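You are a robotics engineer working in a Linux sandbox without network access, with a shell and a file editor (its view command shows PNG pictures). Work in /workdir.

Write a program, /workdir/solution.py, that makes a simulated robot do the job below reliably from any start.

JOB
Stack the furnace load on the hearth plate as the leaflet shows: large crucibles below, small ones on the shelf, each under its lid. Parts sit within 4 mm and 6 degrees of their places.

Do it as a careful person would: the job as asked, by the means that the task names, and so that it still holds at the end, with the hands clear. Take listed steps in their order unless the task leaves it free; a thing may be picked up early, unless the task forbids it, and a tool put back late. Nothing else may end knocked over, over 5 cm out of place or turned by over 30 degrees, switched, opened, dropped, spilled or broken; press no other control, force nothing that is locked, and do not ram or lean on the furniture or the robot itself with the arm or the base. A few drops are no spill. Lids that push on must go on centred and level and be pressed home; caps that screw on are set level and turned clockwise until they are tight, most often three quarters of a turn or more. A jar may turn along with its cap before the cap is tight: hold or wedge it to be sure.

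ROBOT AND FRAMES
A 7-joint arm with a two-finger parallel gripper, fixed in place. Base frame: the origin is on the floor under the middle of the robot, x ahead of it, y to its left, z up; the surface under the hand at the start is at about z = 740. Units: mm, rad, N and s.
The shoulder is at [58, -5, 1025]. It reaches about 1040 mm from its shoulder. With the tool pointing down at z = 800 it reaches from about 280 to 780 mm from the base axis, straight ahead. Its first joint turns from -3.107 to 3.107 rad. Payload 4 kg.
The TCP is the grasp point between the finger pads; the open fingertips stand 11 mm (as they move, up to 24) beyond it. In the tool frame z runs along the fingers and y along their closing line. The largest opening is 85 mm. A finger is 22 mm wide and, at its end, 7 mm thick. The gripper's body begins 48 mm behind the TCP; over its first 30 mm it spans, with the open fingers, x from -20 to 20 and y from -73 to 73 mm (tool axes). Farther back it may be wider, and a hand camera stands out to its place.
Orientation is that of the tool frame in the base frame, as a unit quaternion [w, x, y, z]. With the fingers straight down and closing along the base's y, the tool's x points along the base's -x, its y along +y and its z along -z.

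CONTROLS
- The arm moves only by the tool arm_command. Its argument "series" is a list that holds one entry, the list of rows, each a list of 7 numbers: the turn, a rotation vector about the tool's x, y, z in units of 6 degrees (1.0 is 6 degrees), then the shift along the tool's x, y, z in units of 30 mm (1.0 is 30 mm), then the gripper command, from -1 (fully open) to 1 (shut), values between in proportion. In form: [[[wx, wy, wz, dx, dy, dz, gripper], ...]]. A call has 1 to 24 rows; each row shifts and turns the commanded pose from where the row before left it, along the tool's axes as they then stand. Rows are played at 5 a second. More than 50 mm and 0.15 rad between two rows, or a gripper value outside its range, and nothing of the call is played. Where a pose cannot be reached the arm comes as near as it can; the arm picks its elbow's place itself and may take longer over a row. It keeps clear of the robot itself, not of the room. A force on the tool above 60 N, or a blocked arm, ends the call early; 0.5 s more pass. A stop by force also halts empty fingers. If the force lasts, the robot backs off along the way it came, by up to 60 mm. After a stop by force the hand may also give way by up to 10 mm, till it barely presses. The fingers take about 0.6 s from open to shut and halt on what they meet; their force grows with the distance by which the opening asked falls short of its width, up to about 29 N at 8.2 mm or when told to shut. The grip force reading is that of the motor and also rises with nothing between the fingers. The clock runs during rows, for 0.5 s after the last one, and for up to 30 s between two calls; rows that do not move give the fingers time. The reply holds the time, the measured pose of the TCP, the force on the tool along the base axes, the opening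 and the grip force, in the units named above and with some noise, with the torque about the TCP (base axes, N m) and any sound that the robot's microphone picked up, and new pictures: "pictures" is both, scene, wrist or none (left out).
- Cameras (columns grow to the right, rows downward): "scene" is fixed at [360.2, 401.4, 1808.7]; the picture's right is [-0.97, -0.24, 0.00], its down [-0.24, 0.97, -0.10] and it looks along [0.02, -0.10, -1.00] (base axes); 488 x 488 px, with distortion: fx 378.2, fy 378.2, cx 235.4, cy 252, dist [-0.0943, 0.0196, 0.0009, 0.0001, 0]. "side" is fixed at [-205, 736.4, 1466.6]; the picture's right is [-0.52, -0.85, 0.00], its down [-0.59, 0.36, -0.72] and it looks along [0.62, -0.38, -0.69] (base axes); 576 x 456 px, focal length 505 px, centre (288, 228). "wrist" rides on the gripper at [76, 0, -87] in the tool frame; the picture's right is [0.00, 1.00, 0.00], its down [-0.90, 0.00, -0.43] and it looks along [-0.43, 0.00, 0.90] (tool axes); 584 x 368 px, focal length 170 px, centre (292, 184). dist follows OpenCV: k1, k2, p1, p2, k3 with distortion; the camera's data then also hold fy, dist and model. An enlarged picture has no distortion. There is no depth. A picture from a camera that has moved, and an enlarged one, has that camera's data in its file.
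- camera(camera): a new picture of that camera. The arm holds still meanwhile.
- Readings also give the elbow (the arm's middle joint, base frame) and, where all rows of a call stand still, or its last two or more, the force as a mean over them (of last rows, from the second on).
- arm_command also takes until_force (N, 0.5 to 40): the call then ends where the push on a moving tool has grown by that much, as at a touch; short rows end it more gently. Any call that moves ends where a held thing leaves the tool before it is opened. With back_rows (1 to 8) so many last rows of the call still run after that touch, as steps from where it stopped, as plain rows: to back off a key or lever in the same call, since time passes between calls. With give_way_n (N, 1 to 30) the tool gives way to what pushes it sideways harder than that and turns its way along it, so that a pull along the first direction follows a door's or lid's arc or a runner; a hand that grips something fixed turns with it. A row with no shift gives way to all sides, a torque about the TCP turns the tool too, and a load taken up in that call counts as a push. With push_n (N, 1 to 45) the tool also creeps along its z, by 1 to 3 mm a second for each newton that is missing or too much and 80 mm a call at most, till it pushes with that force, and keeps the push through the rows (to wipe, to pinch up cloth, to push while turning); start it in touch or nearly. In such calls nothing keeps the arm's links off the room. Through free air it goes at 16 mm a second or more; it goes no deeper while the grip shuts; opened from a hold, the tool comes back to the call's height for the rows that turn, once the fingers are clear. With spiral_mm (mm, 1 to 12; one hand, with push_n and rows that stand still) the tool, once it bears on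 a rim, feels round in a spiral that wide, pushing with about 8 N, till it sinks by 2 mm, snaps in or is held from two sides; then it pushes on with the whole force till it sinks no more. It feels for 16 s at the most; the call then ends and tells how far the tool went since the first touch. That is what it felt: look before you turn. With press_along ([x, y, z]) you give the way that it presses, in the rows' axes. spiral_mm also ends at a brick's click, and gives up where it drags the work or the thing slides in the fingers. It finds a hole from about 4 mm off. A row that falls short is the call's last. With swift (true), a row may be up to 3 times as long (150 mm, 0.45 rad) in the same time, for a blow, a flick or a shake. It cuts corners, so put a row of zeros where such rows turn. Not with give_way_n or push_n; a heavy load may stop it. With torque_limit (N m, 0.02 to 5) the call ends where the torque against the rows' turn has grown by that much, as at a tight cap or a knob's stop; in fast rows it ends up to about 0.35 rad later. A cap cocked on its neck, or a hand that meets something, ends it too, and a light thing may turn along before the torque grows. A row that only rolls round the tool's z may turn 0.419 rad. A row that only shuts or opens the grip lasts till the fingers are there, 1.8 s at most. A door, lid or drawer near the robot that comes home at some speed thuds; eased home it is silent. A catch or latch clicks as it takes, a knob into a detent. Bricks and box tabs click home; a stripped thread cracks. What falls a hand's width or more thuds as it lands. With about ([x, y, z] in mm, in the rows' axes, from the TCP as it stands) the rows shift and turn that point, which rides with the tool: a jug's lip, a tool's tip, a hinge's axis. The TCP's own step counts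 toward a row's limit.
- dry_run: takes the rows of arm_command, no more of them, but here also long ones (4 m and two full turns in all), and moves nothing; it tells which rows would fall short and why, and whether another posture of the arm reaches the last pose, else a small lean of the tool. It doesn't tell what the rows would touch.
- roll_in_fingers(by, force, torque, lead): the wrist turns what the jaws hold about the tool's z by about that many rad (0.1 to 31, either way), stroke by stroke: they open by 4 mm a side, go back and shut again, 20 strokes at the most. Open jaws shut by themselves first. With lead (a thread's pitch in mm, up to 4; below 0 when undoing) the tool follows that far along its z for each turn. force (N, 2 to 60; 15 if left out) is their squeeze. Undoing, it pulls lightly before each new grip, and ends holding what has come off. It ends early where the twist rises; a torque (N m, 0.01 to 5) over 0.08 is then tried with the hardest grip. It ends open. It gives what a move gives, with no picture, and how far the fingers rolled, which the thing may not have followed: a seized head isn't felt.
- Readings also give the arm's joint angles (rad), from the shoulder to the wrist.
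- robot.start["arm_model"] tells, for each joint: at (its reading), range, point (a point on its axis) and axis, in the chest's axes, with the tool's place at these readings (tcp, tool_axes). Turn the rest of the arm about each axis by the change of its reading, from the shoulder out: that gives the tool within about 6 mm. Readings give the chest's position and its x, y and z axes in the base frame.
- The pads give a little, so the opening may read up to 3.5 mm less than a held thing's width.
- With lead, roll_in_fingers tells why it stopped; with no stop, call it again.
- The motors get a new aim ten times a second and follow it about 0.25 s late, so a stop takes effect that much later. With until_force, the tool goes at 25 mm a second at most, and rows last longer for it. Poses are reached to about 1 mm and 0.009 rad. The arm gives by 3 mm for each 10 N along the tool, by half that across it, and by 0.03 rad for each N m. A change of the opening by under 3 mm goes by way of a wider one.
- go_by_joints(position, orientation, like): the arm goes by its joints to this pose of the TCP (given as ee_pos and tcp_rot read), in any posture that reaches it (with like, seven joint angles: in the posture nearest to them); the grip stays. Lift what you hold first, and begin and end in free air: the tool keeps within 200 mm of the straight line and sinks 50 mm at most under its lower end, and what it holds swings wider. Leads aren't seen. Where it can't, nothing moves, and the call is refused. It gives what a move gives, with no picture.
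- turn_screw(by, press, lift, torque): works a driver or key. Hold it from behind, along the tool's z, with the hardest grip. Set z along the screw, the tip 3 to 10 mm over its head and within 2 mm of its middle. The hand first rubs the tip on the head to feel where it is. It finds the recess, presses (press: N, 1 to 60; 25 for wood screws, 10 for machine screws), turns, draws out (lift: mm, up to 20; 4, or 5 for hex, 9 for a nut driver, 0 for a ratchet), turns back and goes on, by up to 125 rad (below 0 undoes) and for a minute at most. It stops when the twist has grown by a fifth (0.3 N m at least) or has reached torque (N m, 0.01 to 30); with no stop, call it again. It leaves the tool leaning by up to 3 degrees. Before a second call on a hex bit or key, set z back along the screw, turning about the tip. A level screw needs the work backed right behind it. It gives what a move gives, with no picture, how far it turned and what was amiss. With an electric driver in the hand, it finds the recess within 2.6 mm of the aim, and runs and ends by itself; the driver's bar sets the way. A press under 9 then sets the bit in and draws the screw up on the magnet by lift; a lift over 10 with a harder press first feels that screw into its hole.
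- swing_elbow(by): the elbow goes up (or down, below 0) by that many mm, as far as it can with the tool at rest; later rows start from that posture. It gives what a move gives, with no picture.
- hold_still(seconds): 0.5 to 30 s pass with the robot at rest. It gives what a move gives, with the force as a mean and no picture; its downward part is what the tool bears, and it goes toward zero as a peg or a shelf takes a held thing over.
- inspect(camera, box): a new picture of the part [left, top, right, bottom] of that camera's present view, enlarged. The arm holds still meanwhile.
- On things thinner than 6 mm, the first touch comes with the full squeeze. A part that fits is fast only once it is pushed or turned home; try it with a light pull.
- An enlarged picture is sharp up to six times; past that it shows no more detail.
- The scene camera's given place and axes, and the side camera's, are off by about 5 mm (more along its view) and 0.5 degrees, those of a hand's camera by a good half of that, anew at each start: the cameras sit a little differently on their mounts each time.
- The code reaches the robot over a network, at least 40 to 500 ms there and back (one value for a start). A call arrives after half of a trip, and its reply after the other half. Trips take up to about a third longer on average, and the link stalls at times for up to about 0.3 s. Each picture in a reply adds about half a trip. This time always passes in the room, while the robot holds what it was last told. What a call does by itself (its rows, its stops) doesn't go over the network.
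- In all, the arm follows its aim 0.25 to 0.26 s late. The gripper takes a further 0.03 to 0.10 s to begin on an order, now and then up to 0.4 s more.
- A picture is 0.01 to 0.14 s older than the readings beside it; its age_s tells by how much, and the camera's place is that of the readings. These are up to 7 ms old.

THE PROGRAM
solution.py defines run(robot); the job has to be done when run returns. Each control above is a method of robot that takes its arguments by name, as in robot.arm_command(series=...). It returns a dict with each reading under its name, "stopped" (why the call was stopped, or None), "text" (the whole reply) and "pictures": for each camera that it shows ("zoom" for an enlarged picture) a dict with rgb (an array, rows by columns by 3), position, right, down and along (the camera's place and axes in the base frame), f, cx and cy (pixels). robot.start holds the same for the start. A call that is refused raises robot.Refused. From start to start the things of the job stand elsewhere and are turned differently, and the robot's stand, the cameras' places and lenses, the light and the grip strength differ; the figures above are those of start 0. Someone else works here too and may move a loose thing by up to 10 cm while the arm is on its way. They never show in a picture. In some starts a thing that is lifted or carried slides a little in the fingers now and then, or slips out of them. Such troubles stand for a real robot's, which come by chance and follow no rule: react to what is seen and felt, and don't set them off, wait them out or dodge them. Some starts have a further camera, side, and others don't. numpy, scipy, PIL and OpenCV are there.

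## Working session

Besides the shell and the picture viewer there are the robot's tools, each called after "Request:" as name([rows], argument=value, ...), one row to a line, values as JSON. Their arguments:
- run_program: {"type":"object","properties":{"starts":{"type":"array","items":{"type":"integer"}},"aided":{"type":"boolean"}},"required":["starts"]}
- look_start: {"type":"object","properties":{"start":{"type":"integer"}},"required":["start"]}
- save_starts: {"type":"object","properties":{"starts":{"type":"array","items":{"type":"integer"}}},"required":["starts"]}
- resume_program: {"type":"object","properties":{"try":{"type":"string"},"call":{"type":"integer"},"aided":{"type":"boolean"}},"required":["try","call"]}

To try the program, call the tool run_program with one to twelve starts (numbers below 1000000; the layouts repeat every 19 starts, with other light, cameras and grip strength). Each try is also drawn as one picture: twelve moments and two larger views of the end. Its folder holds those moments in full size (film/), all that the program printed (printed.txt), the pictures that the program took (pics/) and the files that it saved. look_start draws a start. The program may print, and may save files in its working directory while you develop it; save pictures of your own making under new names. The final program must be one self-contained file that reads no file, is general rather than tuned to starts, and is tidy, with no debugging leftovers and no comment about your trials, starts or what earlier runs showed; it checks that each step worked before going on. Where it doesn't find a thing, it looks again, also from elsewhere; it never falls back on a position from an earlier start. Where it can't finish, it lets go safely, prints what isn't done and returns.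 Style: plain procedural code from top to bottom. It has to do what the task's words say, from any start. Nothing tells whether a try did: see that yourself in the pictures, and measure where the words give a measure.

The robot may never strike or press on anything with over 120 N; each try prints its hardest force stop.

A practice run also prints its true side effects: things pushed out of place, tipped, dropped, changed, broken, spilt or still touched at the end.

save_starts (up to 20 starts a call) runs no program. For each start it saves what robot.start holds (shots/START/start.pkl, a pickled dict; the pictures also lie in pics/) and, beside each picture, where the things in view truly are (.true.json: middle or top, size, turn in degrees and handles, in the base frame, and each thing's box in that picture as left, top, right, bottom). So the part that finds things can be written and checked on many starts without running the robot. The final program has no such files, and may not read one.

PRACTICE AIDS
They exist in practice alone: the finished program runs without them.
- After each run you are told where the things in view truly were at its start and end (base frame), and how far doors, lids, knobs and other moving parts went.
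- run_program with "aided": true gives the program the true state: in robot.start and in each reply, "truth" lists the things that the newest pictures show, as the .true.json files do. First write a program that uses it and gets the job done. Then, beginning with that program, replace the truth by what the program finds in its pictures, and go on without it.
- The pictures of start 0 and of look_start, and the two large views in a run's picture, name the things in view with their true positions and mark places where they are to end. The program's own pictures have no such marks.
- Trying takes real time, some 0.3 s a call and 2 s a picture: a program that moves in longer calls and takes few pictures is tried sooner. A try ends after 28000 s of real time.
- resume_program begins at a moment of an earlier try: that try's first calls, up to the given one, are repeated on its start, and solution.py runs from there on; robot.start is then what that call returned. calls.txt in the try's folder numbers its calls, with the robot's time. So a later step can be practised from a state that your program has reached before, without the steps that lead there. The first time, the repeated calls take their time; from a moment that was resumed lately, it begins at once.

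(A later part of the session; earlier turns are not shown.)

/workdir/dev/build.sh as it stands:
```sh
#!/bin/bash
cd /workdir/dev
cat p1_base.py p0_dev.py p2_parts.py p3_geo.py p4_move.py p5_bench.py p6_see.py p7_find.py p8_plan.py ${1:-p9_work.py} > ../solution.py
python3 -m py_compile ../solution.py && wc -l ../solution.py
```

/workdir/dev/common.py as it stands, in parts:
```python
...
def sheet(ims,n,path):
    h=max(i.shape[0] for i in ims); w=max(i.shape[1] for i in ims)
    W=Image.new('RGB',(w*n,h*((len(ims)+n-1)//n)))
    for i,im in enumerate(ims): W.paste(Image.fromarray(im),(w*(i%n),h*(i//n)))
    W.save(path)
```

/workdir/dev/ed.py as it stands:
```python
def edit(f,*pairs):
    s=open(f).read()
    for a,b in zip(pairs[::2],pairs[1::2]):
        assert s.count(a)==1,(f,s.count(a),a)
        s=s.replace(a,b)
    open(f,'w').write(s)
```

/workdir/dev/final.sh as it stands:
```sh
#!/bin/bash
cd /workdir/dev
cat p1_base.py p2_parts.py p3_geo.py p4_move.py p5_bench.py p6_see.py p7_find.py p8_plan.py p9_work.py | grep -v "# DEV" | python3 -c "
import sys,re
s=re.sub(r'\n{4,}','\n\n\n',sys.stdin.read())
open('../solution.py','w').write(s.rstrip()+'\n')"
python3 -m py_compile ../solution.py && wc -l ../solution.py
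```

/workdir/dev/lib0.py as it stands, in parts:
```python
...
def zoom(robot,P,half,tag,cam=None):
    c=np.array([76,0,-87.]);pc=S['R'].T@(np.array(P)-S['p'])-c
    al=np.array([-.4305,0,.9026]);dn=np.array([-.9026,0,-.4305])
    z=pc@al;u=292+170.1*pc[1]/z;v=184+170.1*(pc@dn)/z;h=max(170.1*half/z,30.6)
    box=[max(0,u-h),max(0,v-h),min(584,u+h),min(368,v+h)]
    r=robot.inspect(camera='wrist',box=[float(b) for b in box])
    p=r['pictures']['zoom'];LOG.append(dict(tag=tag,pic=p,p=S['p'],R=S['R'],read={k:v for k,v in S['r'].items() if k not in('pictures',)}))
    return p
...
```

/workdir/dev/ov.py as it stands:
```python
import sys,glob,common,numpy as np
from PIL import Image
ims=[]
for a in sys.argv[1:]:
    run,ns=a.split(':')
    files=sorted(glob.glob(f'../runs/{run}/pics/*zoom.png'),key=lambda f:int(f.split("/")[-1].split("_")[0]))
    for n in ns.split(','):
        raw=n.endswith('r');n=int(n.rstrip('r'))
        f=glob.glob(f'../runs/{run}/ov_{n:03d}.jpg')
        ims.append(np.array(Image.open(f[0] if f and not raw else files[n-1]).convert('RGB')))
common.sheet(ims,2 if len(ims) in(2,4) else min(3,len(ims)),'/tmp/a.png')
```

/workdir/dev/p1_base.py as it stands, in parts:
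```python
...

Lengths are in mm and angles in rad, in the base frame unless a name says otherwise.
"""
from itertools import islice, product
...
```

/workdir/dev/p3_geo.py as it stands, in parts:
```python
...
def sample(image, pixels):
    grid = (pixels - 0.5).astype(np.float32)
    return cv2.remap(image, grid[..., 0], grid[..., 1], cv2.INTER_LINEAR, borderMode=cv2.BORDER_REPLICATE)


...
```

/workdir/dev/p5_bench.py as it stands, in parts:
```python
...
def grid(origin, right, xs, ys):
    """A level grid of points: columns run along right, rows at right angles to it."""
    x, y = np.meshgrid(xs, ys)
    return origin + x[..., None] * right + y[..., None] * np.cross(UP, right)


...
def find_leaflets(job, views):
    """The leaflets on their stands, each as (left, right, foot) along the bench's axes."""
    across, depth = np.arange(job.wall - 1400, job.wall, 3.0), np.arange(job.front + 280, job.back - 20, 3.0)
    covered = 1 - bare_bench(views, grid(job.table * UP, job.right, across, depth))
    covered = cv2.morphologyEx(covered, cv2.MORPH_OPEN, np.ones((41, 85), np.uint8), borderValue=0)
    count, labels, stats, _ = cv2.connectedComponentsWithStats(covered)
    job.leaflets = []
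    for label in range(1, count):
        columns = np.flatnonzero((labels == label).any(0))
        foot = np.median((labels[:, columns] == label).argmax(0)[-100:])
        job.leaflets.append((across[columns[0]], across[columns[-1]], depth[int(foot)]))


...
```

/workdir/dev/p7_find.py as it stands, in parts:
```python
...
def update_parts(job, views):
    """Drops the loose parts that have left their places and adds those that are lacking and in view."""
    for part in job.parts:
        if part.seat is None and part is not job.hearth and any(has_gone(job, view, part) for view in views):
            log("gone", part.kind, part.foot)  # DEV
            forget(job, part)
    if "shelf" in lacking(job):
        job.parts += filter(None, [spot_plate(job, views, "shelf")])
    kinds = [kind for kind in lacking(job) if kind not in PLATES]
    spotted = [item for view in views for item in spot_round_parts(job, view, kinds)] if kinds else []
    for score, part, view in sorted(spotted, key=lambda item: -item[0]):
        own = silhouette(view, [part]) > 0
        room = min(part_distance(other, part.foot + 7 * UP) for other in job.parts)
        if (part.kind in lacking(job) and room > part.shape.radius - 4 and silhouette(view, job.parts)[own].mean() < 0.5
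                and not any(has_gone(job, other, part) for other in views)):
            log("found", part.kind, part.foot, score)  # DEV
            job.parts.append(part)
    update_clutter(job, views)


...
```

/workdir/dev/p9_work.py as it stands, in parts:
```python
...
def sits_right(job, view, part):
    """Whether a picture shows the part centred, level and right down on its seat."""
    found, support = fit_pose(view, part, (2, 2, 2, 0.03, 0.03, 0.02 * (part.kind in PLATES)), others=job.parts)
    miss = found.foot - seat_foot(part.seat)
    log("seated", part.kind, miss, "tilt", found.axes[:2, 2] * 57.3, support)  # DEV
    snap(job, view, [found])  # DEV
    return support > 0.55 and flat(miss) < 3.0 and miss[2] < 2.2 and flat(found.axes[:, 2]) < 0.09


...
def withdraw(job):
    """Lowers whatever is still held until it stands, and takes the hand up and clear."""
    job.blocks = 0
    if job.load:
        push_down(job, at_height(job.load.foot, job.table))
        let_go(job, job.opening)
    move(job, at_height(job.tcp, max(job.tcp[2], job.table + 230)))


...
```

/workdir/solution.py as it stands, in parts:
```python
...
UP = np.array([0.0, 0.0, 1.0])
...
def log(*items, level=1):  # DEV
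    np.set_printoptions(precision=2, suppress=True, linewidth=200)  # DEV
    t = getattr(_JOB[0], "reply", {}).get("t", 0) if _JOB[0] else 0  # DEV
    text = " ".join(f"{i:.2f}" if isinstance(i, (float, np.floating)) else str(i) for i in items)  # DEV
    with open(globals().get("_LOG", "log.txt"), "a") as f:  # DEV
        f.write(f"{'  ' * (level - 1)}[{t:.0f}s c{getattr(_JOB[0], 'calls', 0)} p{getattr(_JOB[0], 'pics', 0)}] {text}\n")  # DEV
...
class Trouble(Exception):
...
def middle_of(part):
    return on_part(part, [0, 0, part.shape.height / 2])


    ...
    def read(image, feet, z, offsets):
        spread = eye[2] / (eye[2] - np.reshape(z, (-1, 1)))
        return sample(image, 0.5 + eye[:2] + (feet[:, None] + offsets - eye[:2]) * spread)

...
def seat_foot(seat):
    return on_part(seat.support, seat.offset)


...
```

```bash
cd /workdir/dev; python3 - <<'E'
from ed import edit
edit('p9_work.py','''    job.blocks = 0
    if job.load:''','''    job.blocks = -np.inf  # no block may end this early
    if job.load:''')
E
cat > lint.py <<'E'
import ast,builtins,symtable
src=open('../solution.py').read();t=ast.parse(src)
top={n.name for n in t.body if isinstance(n,(ast.FunctionDef,ast.ClassDef))}
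for n in t.body:
    if isinstance(n,ast.Assign): top|={x.id for g in n.targets for x in ast.walk(g) if isinstance(x,ast.Name)}
    if isinstance(n,(ast.Import,ast.ImportFrom)): top|={a.asname or a.name for a in n.names}
loads={n.id for n in ast.walk(t) if isinstance(n,ast.Name) and isinstance(n.ctx,ast.Load)}
print('unused top',top-loads)
def walk(s):
    for y in s.get_symbols():
        if y.is_global() and y.get_name() not in top and not hasattr(builtins,y.get_name()): print('undefined',s.get_name(),y.get_name())
    for c in s.get_children(): walk(c)
walk(symtable.symtable(src,'s','exec'))
for f in ast.walk(t):
    if isinstance(f,ast.FunctionDef):
        L={n.id for n in ast.walk(f) if isinstance(n,ast.Name) and isinstance(n.ctx,ast.Load)}
        S={n.id for n in ast.walk(f) if isinstance(n,ast.Name) and isinstance(n.ctx,ast.Store)}|{a.arg for a in f.args.args}
        if S-L-{'_'}: print('unused in',f.name,S-L-{'_'})
        if S&top: print('shadows',f.name,S&top)
A={n.attr for n in ast.walk(t) if isinstance(n,ast.Attribute) and isinstance(n.ctx,ast.Load)}
W={n.attr for n in ast.walk(t) if isinstance(n,ast.Attribute) and isinstance(n.ctx,ast.Store)}|{k.arg for n in ast.walk(t) if isinstance(n,ast.Call) and getattr(n.func,'id','')=='SimpleNamespace' for k in n.keywords}
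print('attrs never read',W-A)
E
./final.sh; python3 lint.py; ./build.sh
```

```text
1558 ../solution.py
unused top {'run'}
undefined top radius
undefined top levels
undefined top z
shadows sample {'grid'}
unused in find_leaflets {'stats'}
unused in update_parts {'score'}
attrs never read {None}
1628 ../solution.py
```

```bash
cd /workdir/dev; python3 - <<'E'
from ed import edit
edit('p3_geo.py','''    grid = (pixels - 0.5).astype(np.float32)
    return cv2.remap(image, grid[..., 0], grid[..., 1], cv2''','''    spots = (pixels - 0.5).astype(np.float32)
    return cv2.remap(image, spots[..., 0], spots[..., 1], cv2''')
edit('p5_bench.py','''    count, labels, stats, _ = cv2.connectedComponentsWithStats(covered)''','''    count, labels = cv2.connectedComponents(covered)''')
edit('p7_find.py','''    for score, part, view in sorted(spotted''','''    for _, part, view in sorted(spotted''','''part.kind, part.foot, score)  # DEV''','''part.kind, part.foot, _)  # DEV''')
E
./final.sh; python3 lint.py; ./build.sh; python3 d1.py 015_start211 014_start205
```

```text
1558 ../solution.py
unused top {'run'}
undefined top radius
undefined top levels
undefined top z
attrs never read {None}
1628 ../solution.py
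015_start211 8 lack [] lc 1.0 1.0 .97 .93 | ll .95 .95 .86 .80 | pp .69 .63 .61 | sc 1.0 .93 .90 .87 | sl .97 .91 .91 .87 ['0.94'] 4.2
014_start205 9 lack [] lc 1.0 .97 .91 .58 | ll .96 .93 .88 .85 | pp .60 .56 .49 | sc 1.0 .98 .96 .85 | sl .99 .89 .86 .83 ['0.95'] 4.1
```

Request:
run_program(starts=[204,212,214,215,219])

```text
start 204: the program ran to its end; ended at 637 s after 551 calls; force stops 0; side effects: none; picture: runs/016_start204/film.png
truly, at the start (base frame, mm): hearth plate middle [511.0, 380.0, 750.0], turned -45.0 degrees; furnace shelf middle [379.0, 277.0, 754.0], turned -49.0 degrees; shelf prop middle [525.0, 226.0, 782.0], turned 114.0 degrees; shelf prop middle [610.0, 433.0, 782.0], turned 171.0 degrees; shelf prop middle [643.0, 321.0, 782.0], turned 176.0 degrees; large crucible middle [410.0, 478.0, 760.0], turned -160.0 degrees; large crucible lid middle [331.0, 444.0, 750.0], turned 53.0 degrees; large crucible middle [255.0, 460.0, 760.0], turned 171.0 degrees; large crucible lid middle [248.0, 361.0, 750.0], turned 103.0 degrees; large crucible middle [425.0, 680.0, 760.0], turned 116.0 degrees; large crucible lid middle [467.0, 536.0, 750.0], turned -27.0 degrees; large crucible middle [438.0, 600.0, 760.0], turned 42.0 degrees; large crucible lid middle [359.0, 578.0, 750.0], turned -155.0 degrees; small crucible middle [689.0, -18.0, 758.0], turned -113.0 degrees; small crucible lid middle [658.0, 119.0, 750.0], turned 63.0 degrees; small crucible middle [578.0, 208.0, 758.0], turned 61.0 degrees
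truly, at the end (base frame, mm): hearth plate middle [511.0, 380.0, 750.0], turned -45.0 degrees; furnace shelf middle [511.0, 380.0, 840.0], turned -45.0 degrees; shelf prop middle [484.0, 466.0, 794.0], turned 173.0 degrees; shelf prop middle [569.0, 323.0, 794.0], turned 156.0 degrees; shelf prop middle [426.0, 407.0, 794.0], turned 146.0 degrees; large crucible middle [511.0, 425.0, 772.0], turned 154.0 degrees; large crucible lid middle [510.0, 426.0, 796.0], turned 38.0 degrees; large crucible middle [466.0, 380.0, 772.0], turned 156.0 degrees; large crucible lid middle [466.0, 380.0, 796.0], turned 88.0 degrees; large crucible middle [512.0, 335.0, 772.0], turned 145.0 degrees; large crucible lid middle [512.0, 335.0, 796.0], turned -57.0 degrees; large crucible middle [557.0, 380.0, 772.0], turned 57.0 degrees; large crucible lid middle [557.0, 380.0, 796.0], turned -169.0 degrees; small crucible middle [512.0, 335.0, 849.0], turned 172.0 degrees; small crucible lid middle [512.0, 424.0, 871.0], turned 93.0 degrees; small crucible middle [512.0, 424.0, 849.0], turned 79.0 degrees
The furnace load is stacked.

start 212: the program ran to its end; ended at 662 s after 538 calls; force stops 0; side effects: none; picture: runs/016_start212/film.png
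truly, at the start (base frame, mm): hearth plate middle [405.0, 467.0, 750.0], turned -45.0 degrees; furnace shelf middle [298.0, 378.0, 754.0], turned -45.0 degrees; shelf prop middle [520.0, 387.0, 782.0], turned 168.0 degrees; shelf prop middle [375.0, 274.0, 782.0], turned 129.0 degrees; shelf prop middle [488.0, 556.0, 782.0], turned 74.0 degrees; large crucible middle [178.0, 454.0, 760.0], turned 43.0 degrees; large crucible lid middle [196.0, 557.0, 750.0], turned 64.0 degrees; large crucible middle [227.0, 662.0, 760.0], turned 179.0 degrees; large crucible lid middle [375.0, 643.0, 750.0], turned -103.0 degrees; large crucible middle [287.0, 618.0, 760.0], turned -58.0 degrees; large crucible lid middle [39.0, 570.0, 750.0], turned -45.0 degrees; large crucible middle [296.0, 734.0, 760.0], turned -8.0 degrees; large crucible lid middle [129.0, 522.0, 750.0], turned 3.0 degrees; small crucible middle [525.0, 299.0, 758.0], turned -151.0 degrees; small crucible lid middle [693.0, 338.0, 750.0], turned 33.0 degrees; small crucible middle [742.0, 457.0, 758.0], turned -82.0 degrees
truly, at the end (base frame, mm): hearth plate middle [405.0, 467.0, 750.0], turned -45.0 degrees; furnace shelf middle [405.0, 467.0, 840.0], turned -45.0 degrees; shelf prop middle [318.0, 495.0, 794.0], turned -101.0 degrees; shelf prop middle [378.0, 553.0, 794.0], turned 174.0 degrees; shelf prop middle [461.0, 411.0, 794.0], turned 59.0 degrees; large crucible middle [360.0, 469.0, 772.0], turned 28.0 degrees; large crucible lid middle [449.0, 468.0, 796.0], turned 34.0 degrees; large crucible middle [450.0, 468.0, 772.0], turned -165.0 degrees; large crucible lid middle [405.0, 423.0, 796.0], turned -119.0 degrees; large crucible middle [405.0, 513.0, 772.0], turned -73.0 degrees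; large crucible lid middle [360.0, 469.0, 796.0], turned -74.0 degrees; large crucible middle [405.0, 422.0, 772.0], turned -98.0 degrees; large crucible lid middle [406.0, 514.0, 796.0], turned -13.0 degrees; small crucible middle [450.0, 468.0, 849.0], turned -136.0 degrees; small crucible lid middle [406.0, 513.0, 871.0], turned 64.0 degrees; small crucible middle [404.0, 422.0, 849.0], turned -52.0 degrees
The furnace load is stacked.

start 214: the program ran to its end; ended at 769 s after 600 calls; force stops 0; side effects: none; picture: runs/016_start214/film.png
truly, at the start (base frame, mm): hearth plate middle [385.0, 429.0, 750.0], turned -49.0 degrees; furnace shelf middle [290.0, 305.0, 754.0], turned -38.0 degrees; shelf prop middle [347.0, 630.0, 782.0], turned 89.0 degrees; shelf prop middle [338.0, 691.0, 782.0], turned -68.0 degrees; shelf prop middle [417.0, 189.0, 782.0], turned 162.0 degrees; large crucible middle [174.0, 388.0, 760.0], turned 120.0 degrees; large crucible lid middle [202.0, 461.0, 750.0], turned 139.0 degrees; large crucible middle [171.0, 530.0, 760.0], turned 31.0 degrees; large crucible lid middle [130.0, 449.0, 750.0], turned 53.0 degrees; large crucible middle [266.0, 506.0, 760.0], turned 45.0 degrees; large crucible lid middle [302.0, 574.0, 750.0], turned -179.0 degrees; large crucible middle [267.0, 634.0, 760.0], turned 40.0 degrees; large crucible lid middle [225.0, 590.0, 750.0], turned 44.0 degrees; small crucible middle [429.0, 90.0, 758.0], turned -91.0 degrees; small crucible lid middle [501.0, 333.0, 750.0], turned -91.0 degrees; small crucible middle [468.0, 258.0, 758.0], turned -14.0 degrees
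truly, at the end (base frame, mm): hearth plate middle [385.0, 429.0, 750.0], turned -49.0 degrees; furnace shelf middle [385.0, 429.0, 840.0], turned -49.0 degrees; shelf prop middle [300.0, 461.0, 794.0], turned 164.0 degrees; shelf prop middle [437.0, 368.0, 794.0], turned -69.0 degrees; shelf prop middle [364.0, 517.0, 794.0], turned -138.0 degrees; large crucible middle [339.0, 432.0, 772.0], turned 105.0 degrees; large crucible lid middle [430.0, 427.0, 796.0], turned 109.0 degrees; large crucible middle [429.0, 426.0, 772.0], turned 31.0 degrees; large crucible lid middle [382.0, 384.0, 796.0], turned 23.0 degrees; large crucible middle [387.0, 474.0, 772.0], turned 0.0 degrees; large crucible lid middle [387.0, 474.0, 796.0], turned -178.0 degrees; large crucible middle [382.0, 384.0, 772.0], turned 78.0 degrees; large crucible lid middle [340.0, 433.0, 796.0], turned 30.0 degrees; small crucible middle [382.0, 384.0, 849.0], turned -62.0 degrees; small crucible lid middle [388.0, 475.0, 871.0], turned -1.0 degrees; small crucible middle [388.0, 475.0, 849.0], turned 20.0 degrees
The furnace load is stacked.

start 215: the program ran to its end; ended at 662 s after 547 calls; force stops 0; side effects: none; picture: runs/016_start215/film.png
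truly, at the start (base frame, mm): hearth plate middle [428.0, 519.0, 750.0], turned -47.0 degrees; furnace shelf middle [310.0, 424.0, 754.0], turned -40.0 degrees; shelf prop middle [452.0, 680.0, 782.0], turned 99.0 degrees; shelf prop middle [607.0, 335.0, 782.0], turned -138.0 degrees; shelf prop middle [535.0, 415.0, 782.0], turned 51.0 degrees; large crucible middle [129.0, 522.0, 760.0], turned -147.0 degrees; large crucible lid middle [256.0, 566.0, 750.0], turned 45.0 degrees; large crucible middle [172.0, 579.0, 760.0], turned -162.0 degrees; large crucible lid middle [37.0, 608.0, 750.0], turned 117.0 degrees; large crucible middle [306.0, 613.0, 760.0], turned -101.0 degrees; large crucible lid middle [224.0, 641.0, 750.0], turned -51.0 degrees; large crucible middle [322.0, 762.0, 760.0], turned 135.0 degrees; large crucible lid middle [283.0, 686.0, 750.0], turned -29.0 degrees; small crucible middle [534.0, 567.0, 758.0], turned 128.0 degrees; small crucible lid middle [496.0, 178.0, 750.0], turned 76.0 degrees; small crucible middle [504.0, 274.0, 758.0], turned -11.0 degrees
truly, at the end (base frame, mm): hearth plate middle [428.0, 519.0, 750.0], turned -47.0 degrees; furnace shelf middle [429.0, 519.0, 840.0], turned -48.0 degrees; shelf prop middle [482.0, 461.0, 794.0], turned 113.0 degrees; shelf prop middle [344.0, 550.0, 794.0], turned -63.0 degrees; shelf prop middle [404.0, 607.0, 794.0], turned 99.0 degrees; large crucible middle [427.0, 475.0, 772.0], turned -118.0 degrees; large crucible lid middle [474.0, 518.0, 796.0], turned 16.0 degrees; large crucible middle [383.0, 521.0, 772.0], turned -177.0 degrees; large crucible lid middle [426.0, 476.0, 796.0], turned 117.0 degrees; large crucible middle [430.0, 565.0, 772.0], turned -116.0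 degrees; large crucible lid middle [383.0, 521.0, 796.0], turned -66.0 degrees; large crucible middle [474.0, 518.0, 772.0], turned 166.0 degrees; large crucible lid middle [431.0, 565.0, 796.0], turned -43.0 degrees; small crucible middle [431.0, 564.0, 849.0], turned 67.0 degrees; small crucible lid middle [385.0, 522.0, 871.0], turned 106.0 degrees; small crucible middle [384.0, 522.0, 849.0], turned 4.0 degrees
The furnace load is stacked.

start 219: the program ran to its end; ended at 642 s after 549 calls; force stops 0; side effects: none; picture: runs/016_start219/film.png
truly, at the start (base frame, mm): hearth plate middle [420.0, 392.0, 750.0], turned -47.0 degrees; furnace shelf middle [287.0, 296.0, 754.0], turned -41.0 degrees; shelf prop middle [492.0, 471.0, 782.0], turned 169.0 degrees; shelf prop middle [318.0, 495.0, 782.0], turned 48.0 degrees; shelf prop middle [516.0, 173.0, 782.0], turned 67.0 degrees; large crucible middle [126.0, 405.0, 760.0], turned 145.0 degrees; large crucible lid middle [198.0, 445.0, 750.0], turned 46.0 degrees; large crucible middle [24.0, 512.0, 760.0], turned -52.0 degrees; large crucible lid middle [91.0, 461.0, 750.0], turned -148.0 degrees; large crucible middle [163.0, 488.0, 760.0], turned 136.0 degrees; large crucible lid middle [258.0, 475.0, 750.0], turned 107.0 degrees; large crucible middle [358.0, 600.0, 760.0], turned -30.0 degrees; large crucible lid middle [287.0, 568.0, 750.0], turned 75.0 degrees; small crucible middle [681.0, 243.0, 758.0], turned -39.0 degrees; small crucible lid middle [603.0, 214.0, 750.0], turned -130.0 degrees; small crucible middle [529.0, 425.0, 758.0], turned -34.0 degrees
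truly, at the end (base frame, mm): hearth plate middle [420.0, 392.0, 750.0], turned -47.0 degrees; furnace shelf middle [420.0, 392.0, 840.0], turned -47.0 degrees; shelf prop middle [474.0, 334.0, 794.0], turned 169.0 degrees; shelf prop middle [396.0, 479.0, 794.0], turned 78.0 degrees; shelf prop middle [336.0, 423.0, 794.0], turned 52.0 degrees; large crucible middle [375.0, 394.0, 772.0], turned 114.0 degrees; large crucible lid middle [421.0, 437.0, 796.0], turned 17.0 degrees; large crucible middle [419.0, 347.0, 772.0], turned -157.0 degrees; large crucible lid middle [420.0, 347.0, 796.0], turned 167.0 degrees; large crucible middle [465.0, 391.0, 772.0], turned 136.0 degrees; large crucible lid middle [465.0, 390.0, 796.0], turned 66.0 degrees; large crucible middle [421.0, 438.0, 772.0], turned -46.0 degrees; large crucible lid middle [375.0, 395.0, 796.0], turned 45.0 degrees; small crucible middle [419.0, 347.0, 849.0], turned -9.0 degrees; small crucible lid middle [421.0, 438.0, 871.0], turned -99.0 degrees; small crucible middle [421.0, 438.0, 849.0], turned -34.0 degrees
The furnace load is stacked.
```

```bash
cd /workdir; for d in runs/016_*; do echo == $d $(grep -c PLAN $d/log.txt); grep -E "LOST|PUT BACK|PICK FAILED|NOT SEATED|NO WAY|SHUT IN|gone|fallen|STAND|stopped in|leant|second look|DOUBT" $d/log.txt | cut -c1-160; done; grep -h -A4 "REVIEW small lid" runs/016*/log.txt | cut -c1-110; cd dev; python3 - <<'E'
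import glob,numpy as np,common
from PIL import Image
ims=[]
for d in sorted(glob.glob('../runs/016_*')):
    f=sorted(glob.glob(d+'/pics/*zoom.png'),key=lambda f:int(f.split("/")[-1].split("_")[0]))
    ims.append(np.array(Image.open(f[-1]).convert('RGB')))
common.sheet(ims,3,'/tmp/a.png')
E
```

```text
== runs/016_start204 20
[358s c307 p72] DOUBT prop
== runs/016_start212 20
[380s c303 p70] DOUBT prop
== runs/016_start214 23
[94s c62 p19] REPLY ['width: 0.2', 'joint angles: [1.227, 1.019, -0.075, 0.731, 0.068, 1.4, -0.487]', "joints allow a turn about the tool's z of: [2.793, -3.84]
[94s c62 p19] LOST large crucible [269.15 631.27 840.5 ] 0.20
[104s c71 p21] fallen large crucible [307.68 630.39 739.94] [(0.99, 88, -54), (0.99, 88, -54), (0.99, 88, -54), (0.71, 94, 126), (0.7, 94, 126)]
[107s c73 p22] second look False
[197s c147 p37] STAND UP large crucible [296.62 645.68 758.03] [87.53  0.  ] leans [-0.69  0.84] sides [-2.12  1.21] to [-11.47 623.52 739.94]
[479s c360 p81] DOUBT prop
[737s c572 p126] PICK FAILED
== runs/016_start215 21
[264s c217 p54] SHUT IN small crucible [534.43 567.15 739.79] True
== runs/016_start219 21
[169s c130 p35] PICK FAILED
[636s c550 p122] REVIEW small lid
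[636s c550 p122] seated small lid [ 0.59  0.36 -0.21] tilt [-1.08 -1.47] 0.96
[636s c550 p122] seated small lid [-0.28  0.56  1.3 ] tilt [-0.11 -0.31] 0.88
[636s c550 p122] seated small lid [1.27 0.5  0.02] tilt [-1.52 -0.54] 0.96
[636s c550 p122] seated small lid [0.34 0.3  0.52] tilt [-2.1  -0.15] 0.94
--
[661s c537 p119] REVIEW small lid
[661s c537 p119] seated small lid [1.54 0.62 0.67] tilt [-0.01 -0.57] 0.89
[661s c537 p119] seated small lid [ 1.1   1.57 -0.47] tilt [-0.95 -1.26] 0.96
[661s c537 p119] seated small lid [ 1.58  0.01 -0.78] tilt [-1.54 -0.93] 0.97
[661s c537 p119] seated small lid [ 0.99  0.34 -0.15] tilt [-2.5   0.16] 0.88
--
[767s c599 p133] REVIEW small lid
[767s c599 p133] seated small lid [ 0.67  1.28 -0.93] tilt [-1.92 -0.93] 0.95
[767s c599 p133] seated small lid [ 1.18  1.46 -0.69] tilt [-1.14 -1.63] 0.94
[767s c599 p133] seated small lid [0.52 0.28 0.42] tilt [-0.7  -1.95] 0.94
[767s c599 p133] seated small lid [ 1.05  0.32 -0.07] tilt [-1.9   0.43] 0.93
--
[660s c546 p123] REVIEW small lid
[660s c546 p123] seated small lid [ 0.77  0.86 -0.85] tilt [-1.04 -1.36] 0.94
[660s c546 p123] seated small lid [ 1.44 -0.08 -0.71] tilt [-2.3   0.18] 0.88
[660s c546 p123] seated small lid [ 1.75  0.36 -1.17] tilt [-1.73 -0.89] 0.94
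[660s c546 p123] seated small lid [1.21 0.59 0.45] tilt [-0.18 -0.42] 0.83
--
[641s c548 p121] REVIEW small lid
[641s c548 p121] seated small lid [0.45 0.55 0.86] tilt [-0.07 -0.58] 0.89
[641s c548 p121] seated small lid [ 0.08  2.01 -0.59] tilt [-1.03 -1.32] 0.95
[641s c548 p121] seated small lid [0.28 1.44 0.02] tilt [-2.17  0.36] 0.88
[641s c548 p121] seated small lid [ 0.31  0.98 -0.57] tilt [-1.41 -0.71] 0.96
```

View /tmp/a.png

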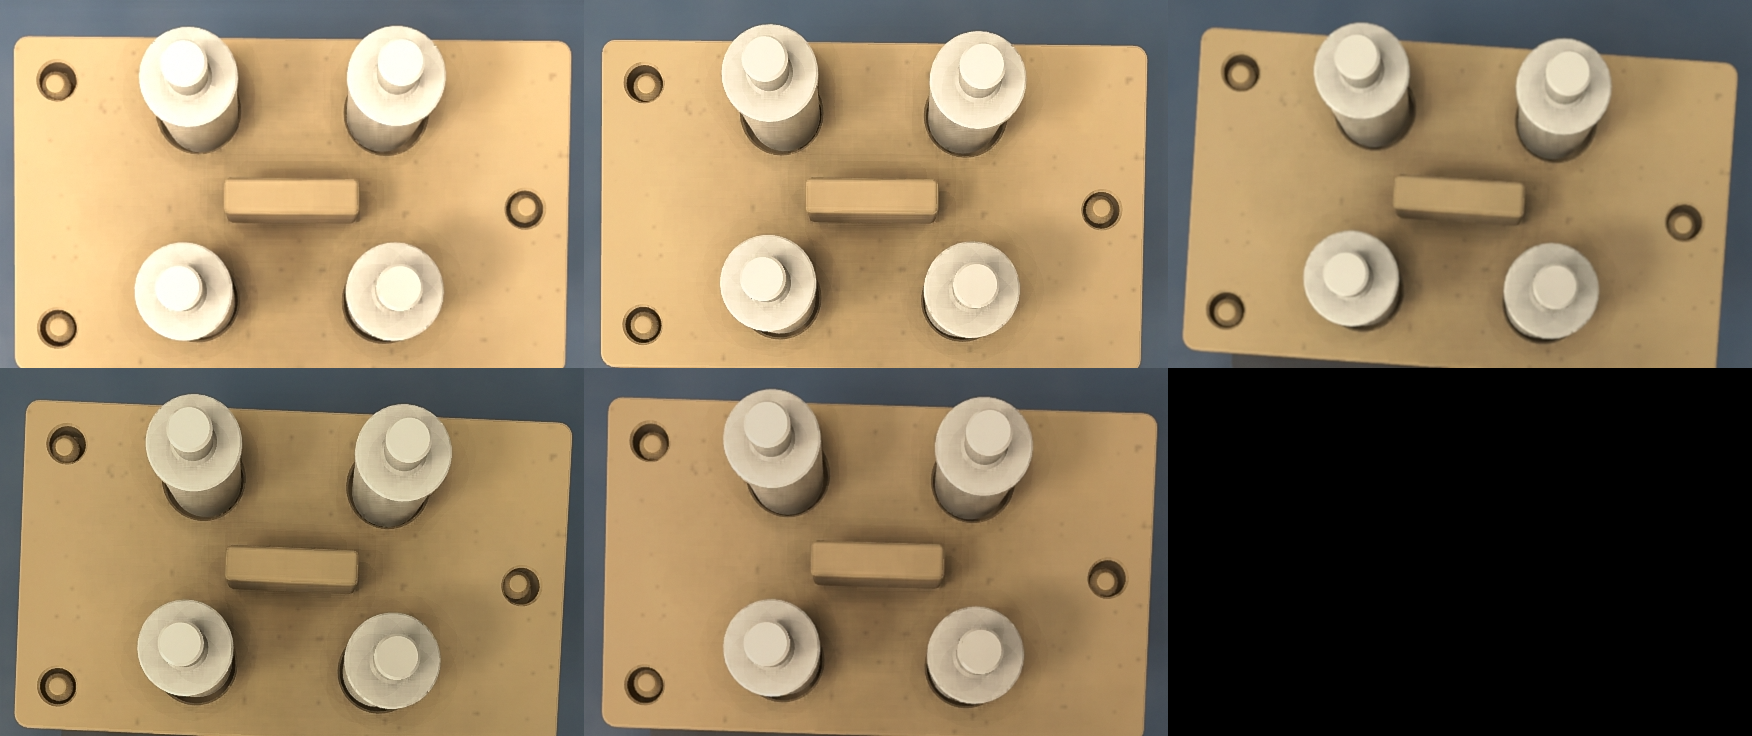

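```bash
cd /workdir; for s in 204 212 214; do grep -A9 "REVIEW prop" runs/016_start$s/log.txt | grep -E "seated|DOUBT|REVIEW" | cut -c1-110; done; grep -h -A4 -E "REVIEW (large|small c|shelf)" runs/016*/log.txt | grep seated | python3 -c "
import sys,re,numpy as np,collections
d=collections.defaultdict(list)
for l in sys.stdin:
    m=re.search(r'seated (.*?) \[(.*?)\] tilt \[(.*?)\] (\S+)',l)
    v=np.array(m.group(2).split(),float);t=np.array(m.group(3).split(),float)
    d[m.group(1)].append([np.hypot(*v[:2]),v[2],np.hypot(*t),float(m.group(4))])
for k,v in d.items():
    v=np.array(v);print(k,len(v),'xy max',v[:,0].max().round(2),'z',v[:,1].min(),v[:,1].max(),'tilt',v[:,2].max().round(2),'support min',v[:,3].min())
"; cd dev; python3 ov.py 016_start204:72r,73 016_start212:70r,71
```

```text
[358s c307 p72] REVIEW prop
[358s c307 p72] seated prop [-0.61  0.3  -0.88] tilt [0.23 1.09] 0.80
[358s c307 p72] seated prop [ 3.7  -0.66  1.25] tilt [-2.48  0.69] 0.95
[358s c307 p72] seated prop [0.67 1.15 0.76] tilt [ 0.2  -0.09] 0.94
[358s c307 p72] DOUBT prop
[358s c308 p73] seated prop [ 3.42 -0.52  1.35] tilt [-2.19  0.64] 0.96
[361s c310 p74] seated prop [-0.15  0.54 -0.03] tilt [ 0.73 -0.42] 0.99
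[380s c303 p70] REVIEW prop
[380s c303 p70] seated prop [3.07 0.17 0.56] tilt [-2.18  0.5 ] 0.94
[380s c303 p70] seated prop [-0.42  1.13  0.31] tilt [ 0.18 -0.41] 0.95
[380s c303 p70] seated prop [-0.08 -0.24 -0.53] tilt [0.2  0.65] 0.84
[380s c303 p70] DOUBT prop
[380s c304 p71] seated prop [2.68 0.36 1.05] tilt [-2.    0.44] 0.93
[479s c360 p81] REVIEW prop
[479s c360 p81] seated prop [-0.07 -0.05  1.  ] tilt [ 0.18 -0.04] 0.93
[479s c360 p81] seated prop [-0.76  0.52 -1.77] tilt [ 1.67 -0.62] 0.78
[479s c360 p81] seated prop [-1.19 -3.09 -2.2 ] tilt [1.25 4.85] 0.76
[479s c360 p81] DOUBT prop
[479s c361 p82] seated prop [-0.22  0.74 -0.49] tilt [0.18 0.53] 0.79
large crucible 20 xy max 1.27 z -0.39 0.89 tilt 0.53 support min 0.98
large lid 20 xy max 2.05 z -1.79 0.28 tilt 2.27 support min 0.86
shelf 5 xy max 0.72 z -1.14 -0.67 tilt 0.28 support min 0.98
small crucible 20 xy max 2.23 z -1.13 0.84 tilt 2.37 support min 0.98
```

View /tmp/a.png

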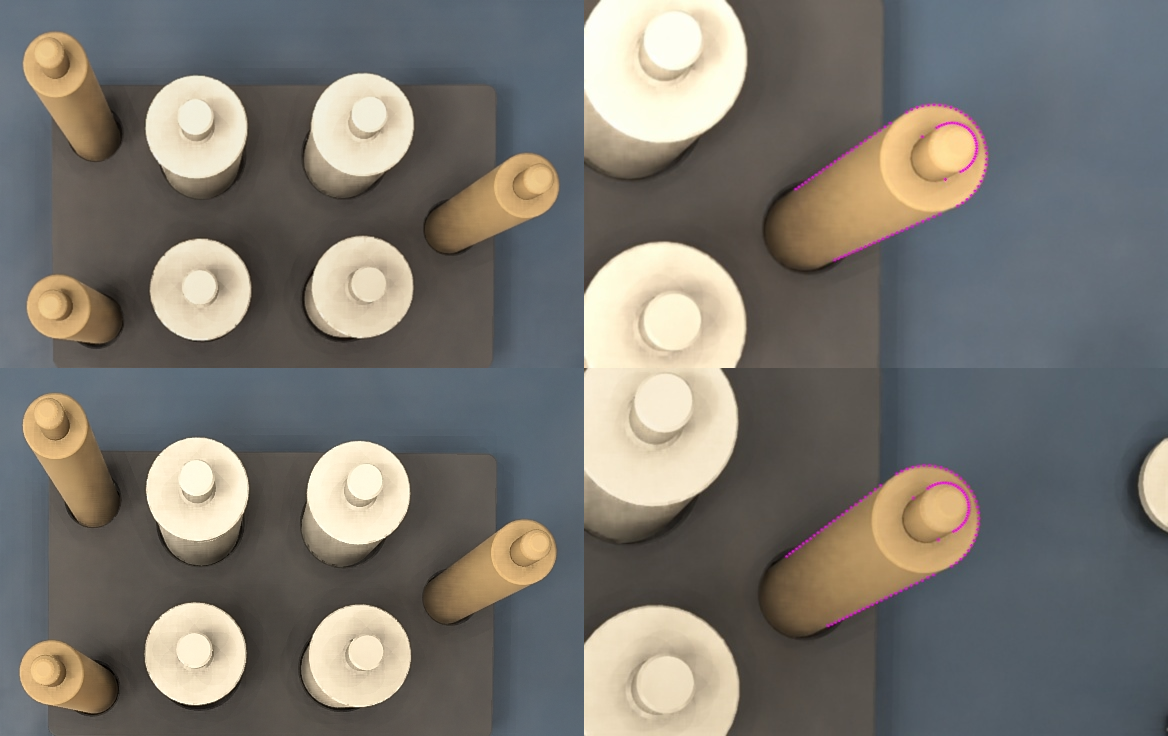

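```bash
cd /workdir/dev; python3 - <<'E'
from ed import edit
edit('p9_work.py','''    miss = found.foot - seat_foot(part.seat)
    log("seated"''','''    miss = middle_of(found) - seat_foot(part.seat) - part.shape.height / 2 * UP
    log("seated"''')
E
./final.sh; python3 lint.py; awk 'length>120' ../solution.py; grep -n "#" ../solution.py | grep -v "^[0-9]*:# ---" | cut -c1-150; tail -75 ../solution.py
```

```text
1558 ../solution.py
unused top {'run'}
undefined top radius
undefined top levels
undefined top z
attrs never read {None}
15:# The robot.
21:# The gripper's plug, its camera and the camera's bracket as boxes, and the wrist as rings, in the tool frame.
26:# How parts are gripped: by how much the fingers stand wider than a part, and the hand's turns and leans.
31:# A part that is tilted further than this has fallen over.
34:# The bench's height until it is measured, and the size of a cell in the map of the bench.
37:# Round parts are made of pieces, each a convex outline of (radius, height) corners from the foot up.
38:# bore: the edge of a crucible's mouth. width: what the fingers span. grip: the height of the
39:# fingertips. pinch: the height at which the part's axis meets the fingers' middle line.
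40:# rests: the tilts, in degrees, at which the part may come to rest after a fall.
71:# The leaflet's steps: the part, what it goes on, the places there, the height of the seated part's
72:# foot above that of its support, and how deep it sinks in.
469:    if part.seat and part.kind.endswith("lid"):  # its lower edge merges with the crucible under it
1220:    # The fingers centre and straighten the part along their closing line.
1534:    job.blocks = -np.inf  # no block may end this early
    if plan.seat is not seat:
        find_stack_again(job)
        seat.checked = True


def make_room(job):
    """Moves to open spots those small parts that the finished stack would shut in."""
    for part in loose_parts(job):
        later = SimpleNamespace(**{**vars(job), "parts": finished_stack(job)})
        if (part.kind.startswith("small") and tilt_of(part) < FALLEN and flat(part.foot - job.hearth.foot) < 230
                and not easy_to_grip(later, part, part.foot)):
            plan = plan_aside(job, part, part)
            if plan and any(part is other for other in job.parts):
                transfer(job, plan)


def work_on(job, kind, seats):
    """Takes a part of this kind to a seat, or else stands one up, or else clears the way to one."""
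    wanted = [part for part in loose_parts(job) if part.kind == kind]
    wanted.sort(key=lambda part: flat(part.foot - job.tcp))
    plan = next(filter(None, (plan_transfer(job, part, seat) for seat in seats for part in wanted
                              if tilt_of(part) < FALLEN)), None)
    if plan is None and wanted and not any(stand_up(job, part) for part in wanted if tilt_of(part) >= FALLEN):
        near = [part for part in loose_parts(job) if tilt_of(part) < FALLEN and part.kind not in PLATES]
        near.sort(key=lambda part: flat(part.foot - wanted[0].foot))
        plan = next(filter(None, (plan_aside(job, part, wanted[0]) for part in near
                                  if flat(part.foot - wanted[0].foot) < 130)), None)
    if plan:
        transfer(job, plan)


def free_seats(job, seats):
    return [seat for seat in seats if all(part.seat is not seat for part in job.parts)]


def stack(job, kind, seats):
    """Fetches parts of one kind until all these seats are filled."""
    for attempt in range(2 * len(seats) + 9):
        if kind in lacking(job):
            search_for(job, kind, attempt)
        work_on(job, kind, free_seats(job, seats))
        if not free_seats(job, seats):
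            review_layer(job, kind)
        if not free_seats(job, seats):
            return
    raise Trouble(f"not every {kind} could be put in its place")


def withdraw(job):
    """Lowers whatever is still held until it stands, and takes the hand up and clear."""
    job.blocks = -np.inf  # no block may end this early
    if job.load:
        push_down(job, at_height(job.load.foot, job.table))
        let_go(job, job.opening)
    move(job, at_height(job.tcp, max(job.tcp[2], job.table + 230)))


def run(robot):
    job = SimpleNamespace(robot=robot, grip=-1.0, mount=np.zeros(6), table=NOMINAL_BENCH_HEIGHT,
                          parts=[], hearth=None, load=None, blocks=0)
    take_readings(job, robot.start)
    steps = list(STEPS)
    try:
        survey(job)
        while steps:
            kind, support_kind, places, rise, depth = steps[0]
            if kind in ("prop", "shelf"):
                make_room(job)
            stack(job, kind, [make_seat(support, (x, y, rise), depth)
                              for support in parts_of(job, support_kind) for x, y in places])
            steps.pop(0)
        print("The furnace load is stacked.")
    except Exception as trouble:
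        print(f"Stopped: {trouble}. Steps not done: {', '.join(step[0] for step in steps)}.")
    withdraw(job)
```

```bash
cd /workdir/dev; python3 - <<'E'
from ed import edit
edit('p9_work.py','''# no block may end this early''','''# a blocked arm must not cut this short''')
edit('p1_base.py','''Lengths are in mm and angles in rad, in the base frame unless a name says otherwise.
''','''The wrist camera scans the bench and is calibrated on the hearth plate. Each part is then found by
fitting its outline to close pictures, gripped, lined up over its seat, lowered by feel and checked.
A part that has been moved or has slipped out is looked for again, and stood up if it has fallen over.

All that is known at a given moment is kept in the namespace job. Lengths are in mm and angles in rad,
in the base frame unless a name says otherwise.
''')
E
./final.sh; python3 lint.py | head -1; head -36 ../solution.py
```

```text
1563 ../solution.py
unused top {'run'}
"""Stacks the furnace load on the hearth plate in the order of the leaflet.

The wrist camera scans the bench and is calibrated on the hearth plate. Each part is then found by
fitting its outline to close pictures, gripped, lined up over its seat, lowered by feel and checked.
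A part that has been moved or has slipped out is looked for again, and stood up if it has fallen over.

All that is known at a given moment is kept in the namespace job. Lengths are in mm and angles in rad,
in the base frame unless a name says otherwise.
"""
from itertools import islice, product
from types import SimpleNamespace

import cv2
import numpy as np
from scipy.optimize import least_squares
from scipy.spatial.transform import Rotation

UP = np.array([0.0, 0.0, 1.0])

# The robot.
SHOULDER = np.array([58.0, -5.0, 1025.0])
UPPER_ARM, FOREARM, WRIST_TO_TCP = 420.8, 314.4, 309.5
FULL_OPENING = 85.0
CAMERA_PLACE = np.array([76.2, 0.0, -86.75])
CAMERA_AXES = np.array([[0.0, -0.9027, -0.4303], [1.0, 0.0, 0.0], [0.0, -0.4303, 0.9027]])
# The gripper's plug, its camera and the camera's bracket as boxes, and the wrist as rings, in the tool frame.
HAND_BOXES = [((-58, -19, -118), (-30, 19, -81)), ((30, -16, -116), (99, 16, -74)), ((0, -48, -165), (76, 48, -136))]
HAND_RINGS = [(radius, z) for radius, levels in ((39, range(-84, -140, -10)), (50, range(-140, -280, -20)),
                                                 (68, range(-280, -370, -20))) for z in levels]

# How parts are gripped: by how much the fingers stand wider than a part, and the hand's turns and leans.
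APPROACH_GAP, RELEASE_GAP = 14.0, 9.0
HEADINGS = np.radians(np.arange(0, 360, 15.0))
LEANS = (0.0, 0.12, 0.24, -0.15, 0.36, -0.3, 0.48, 0.6, 0.72, 0.85)

# A part that is tilted further than this has fallen over.
```

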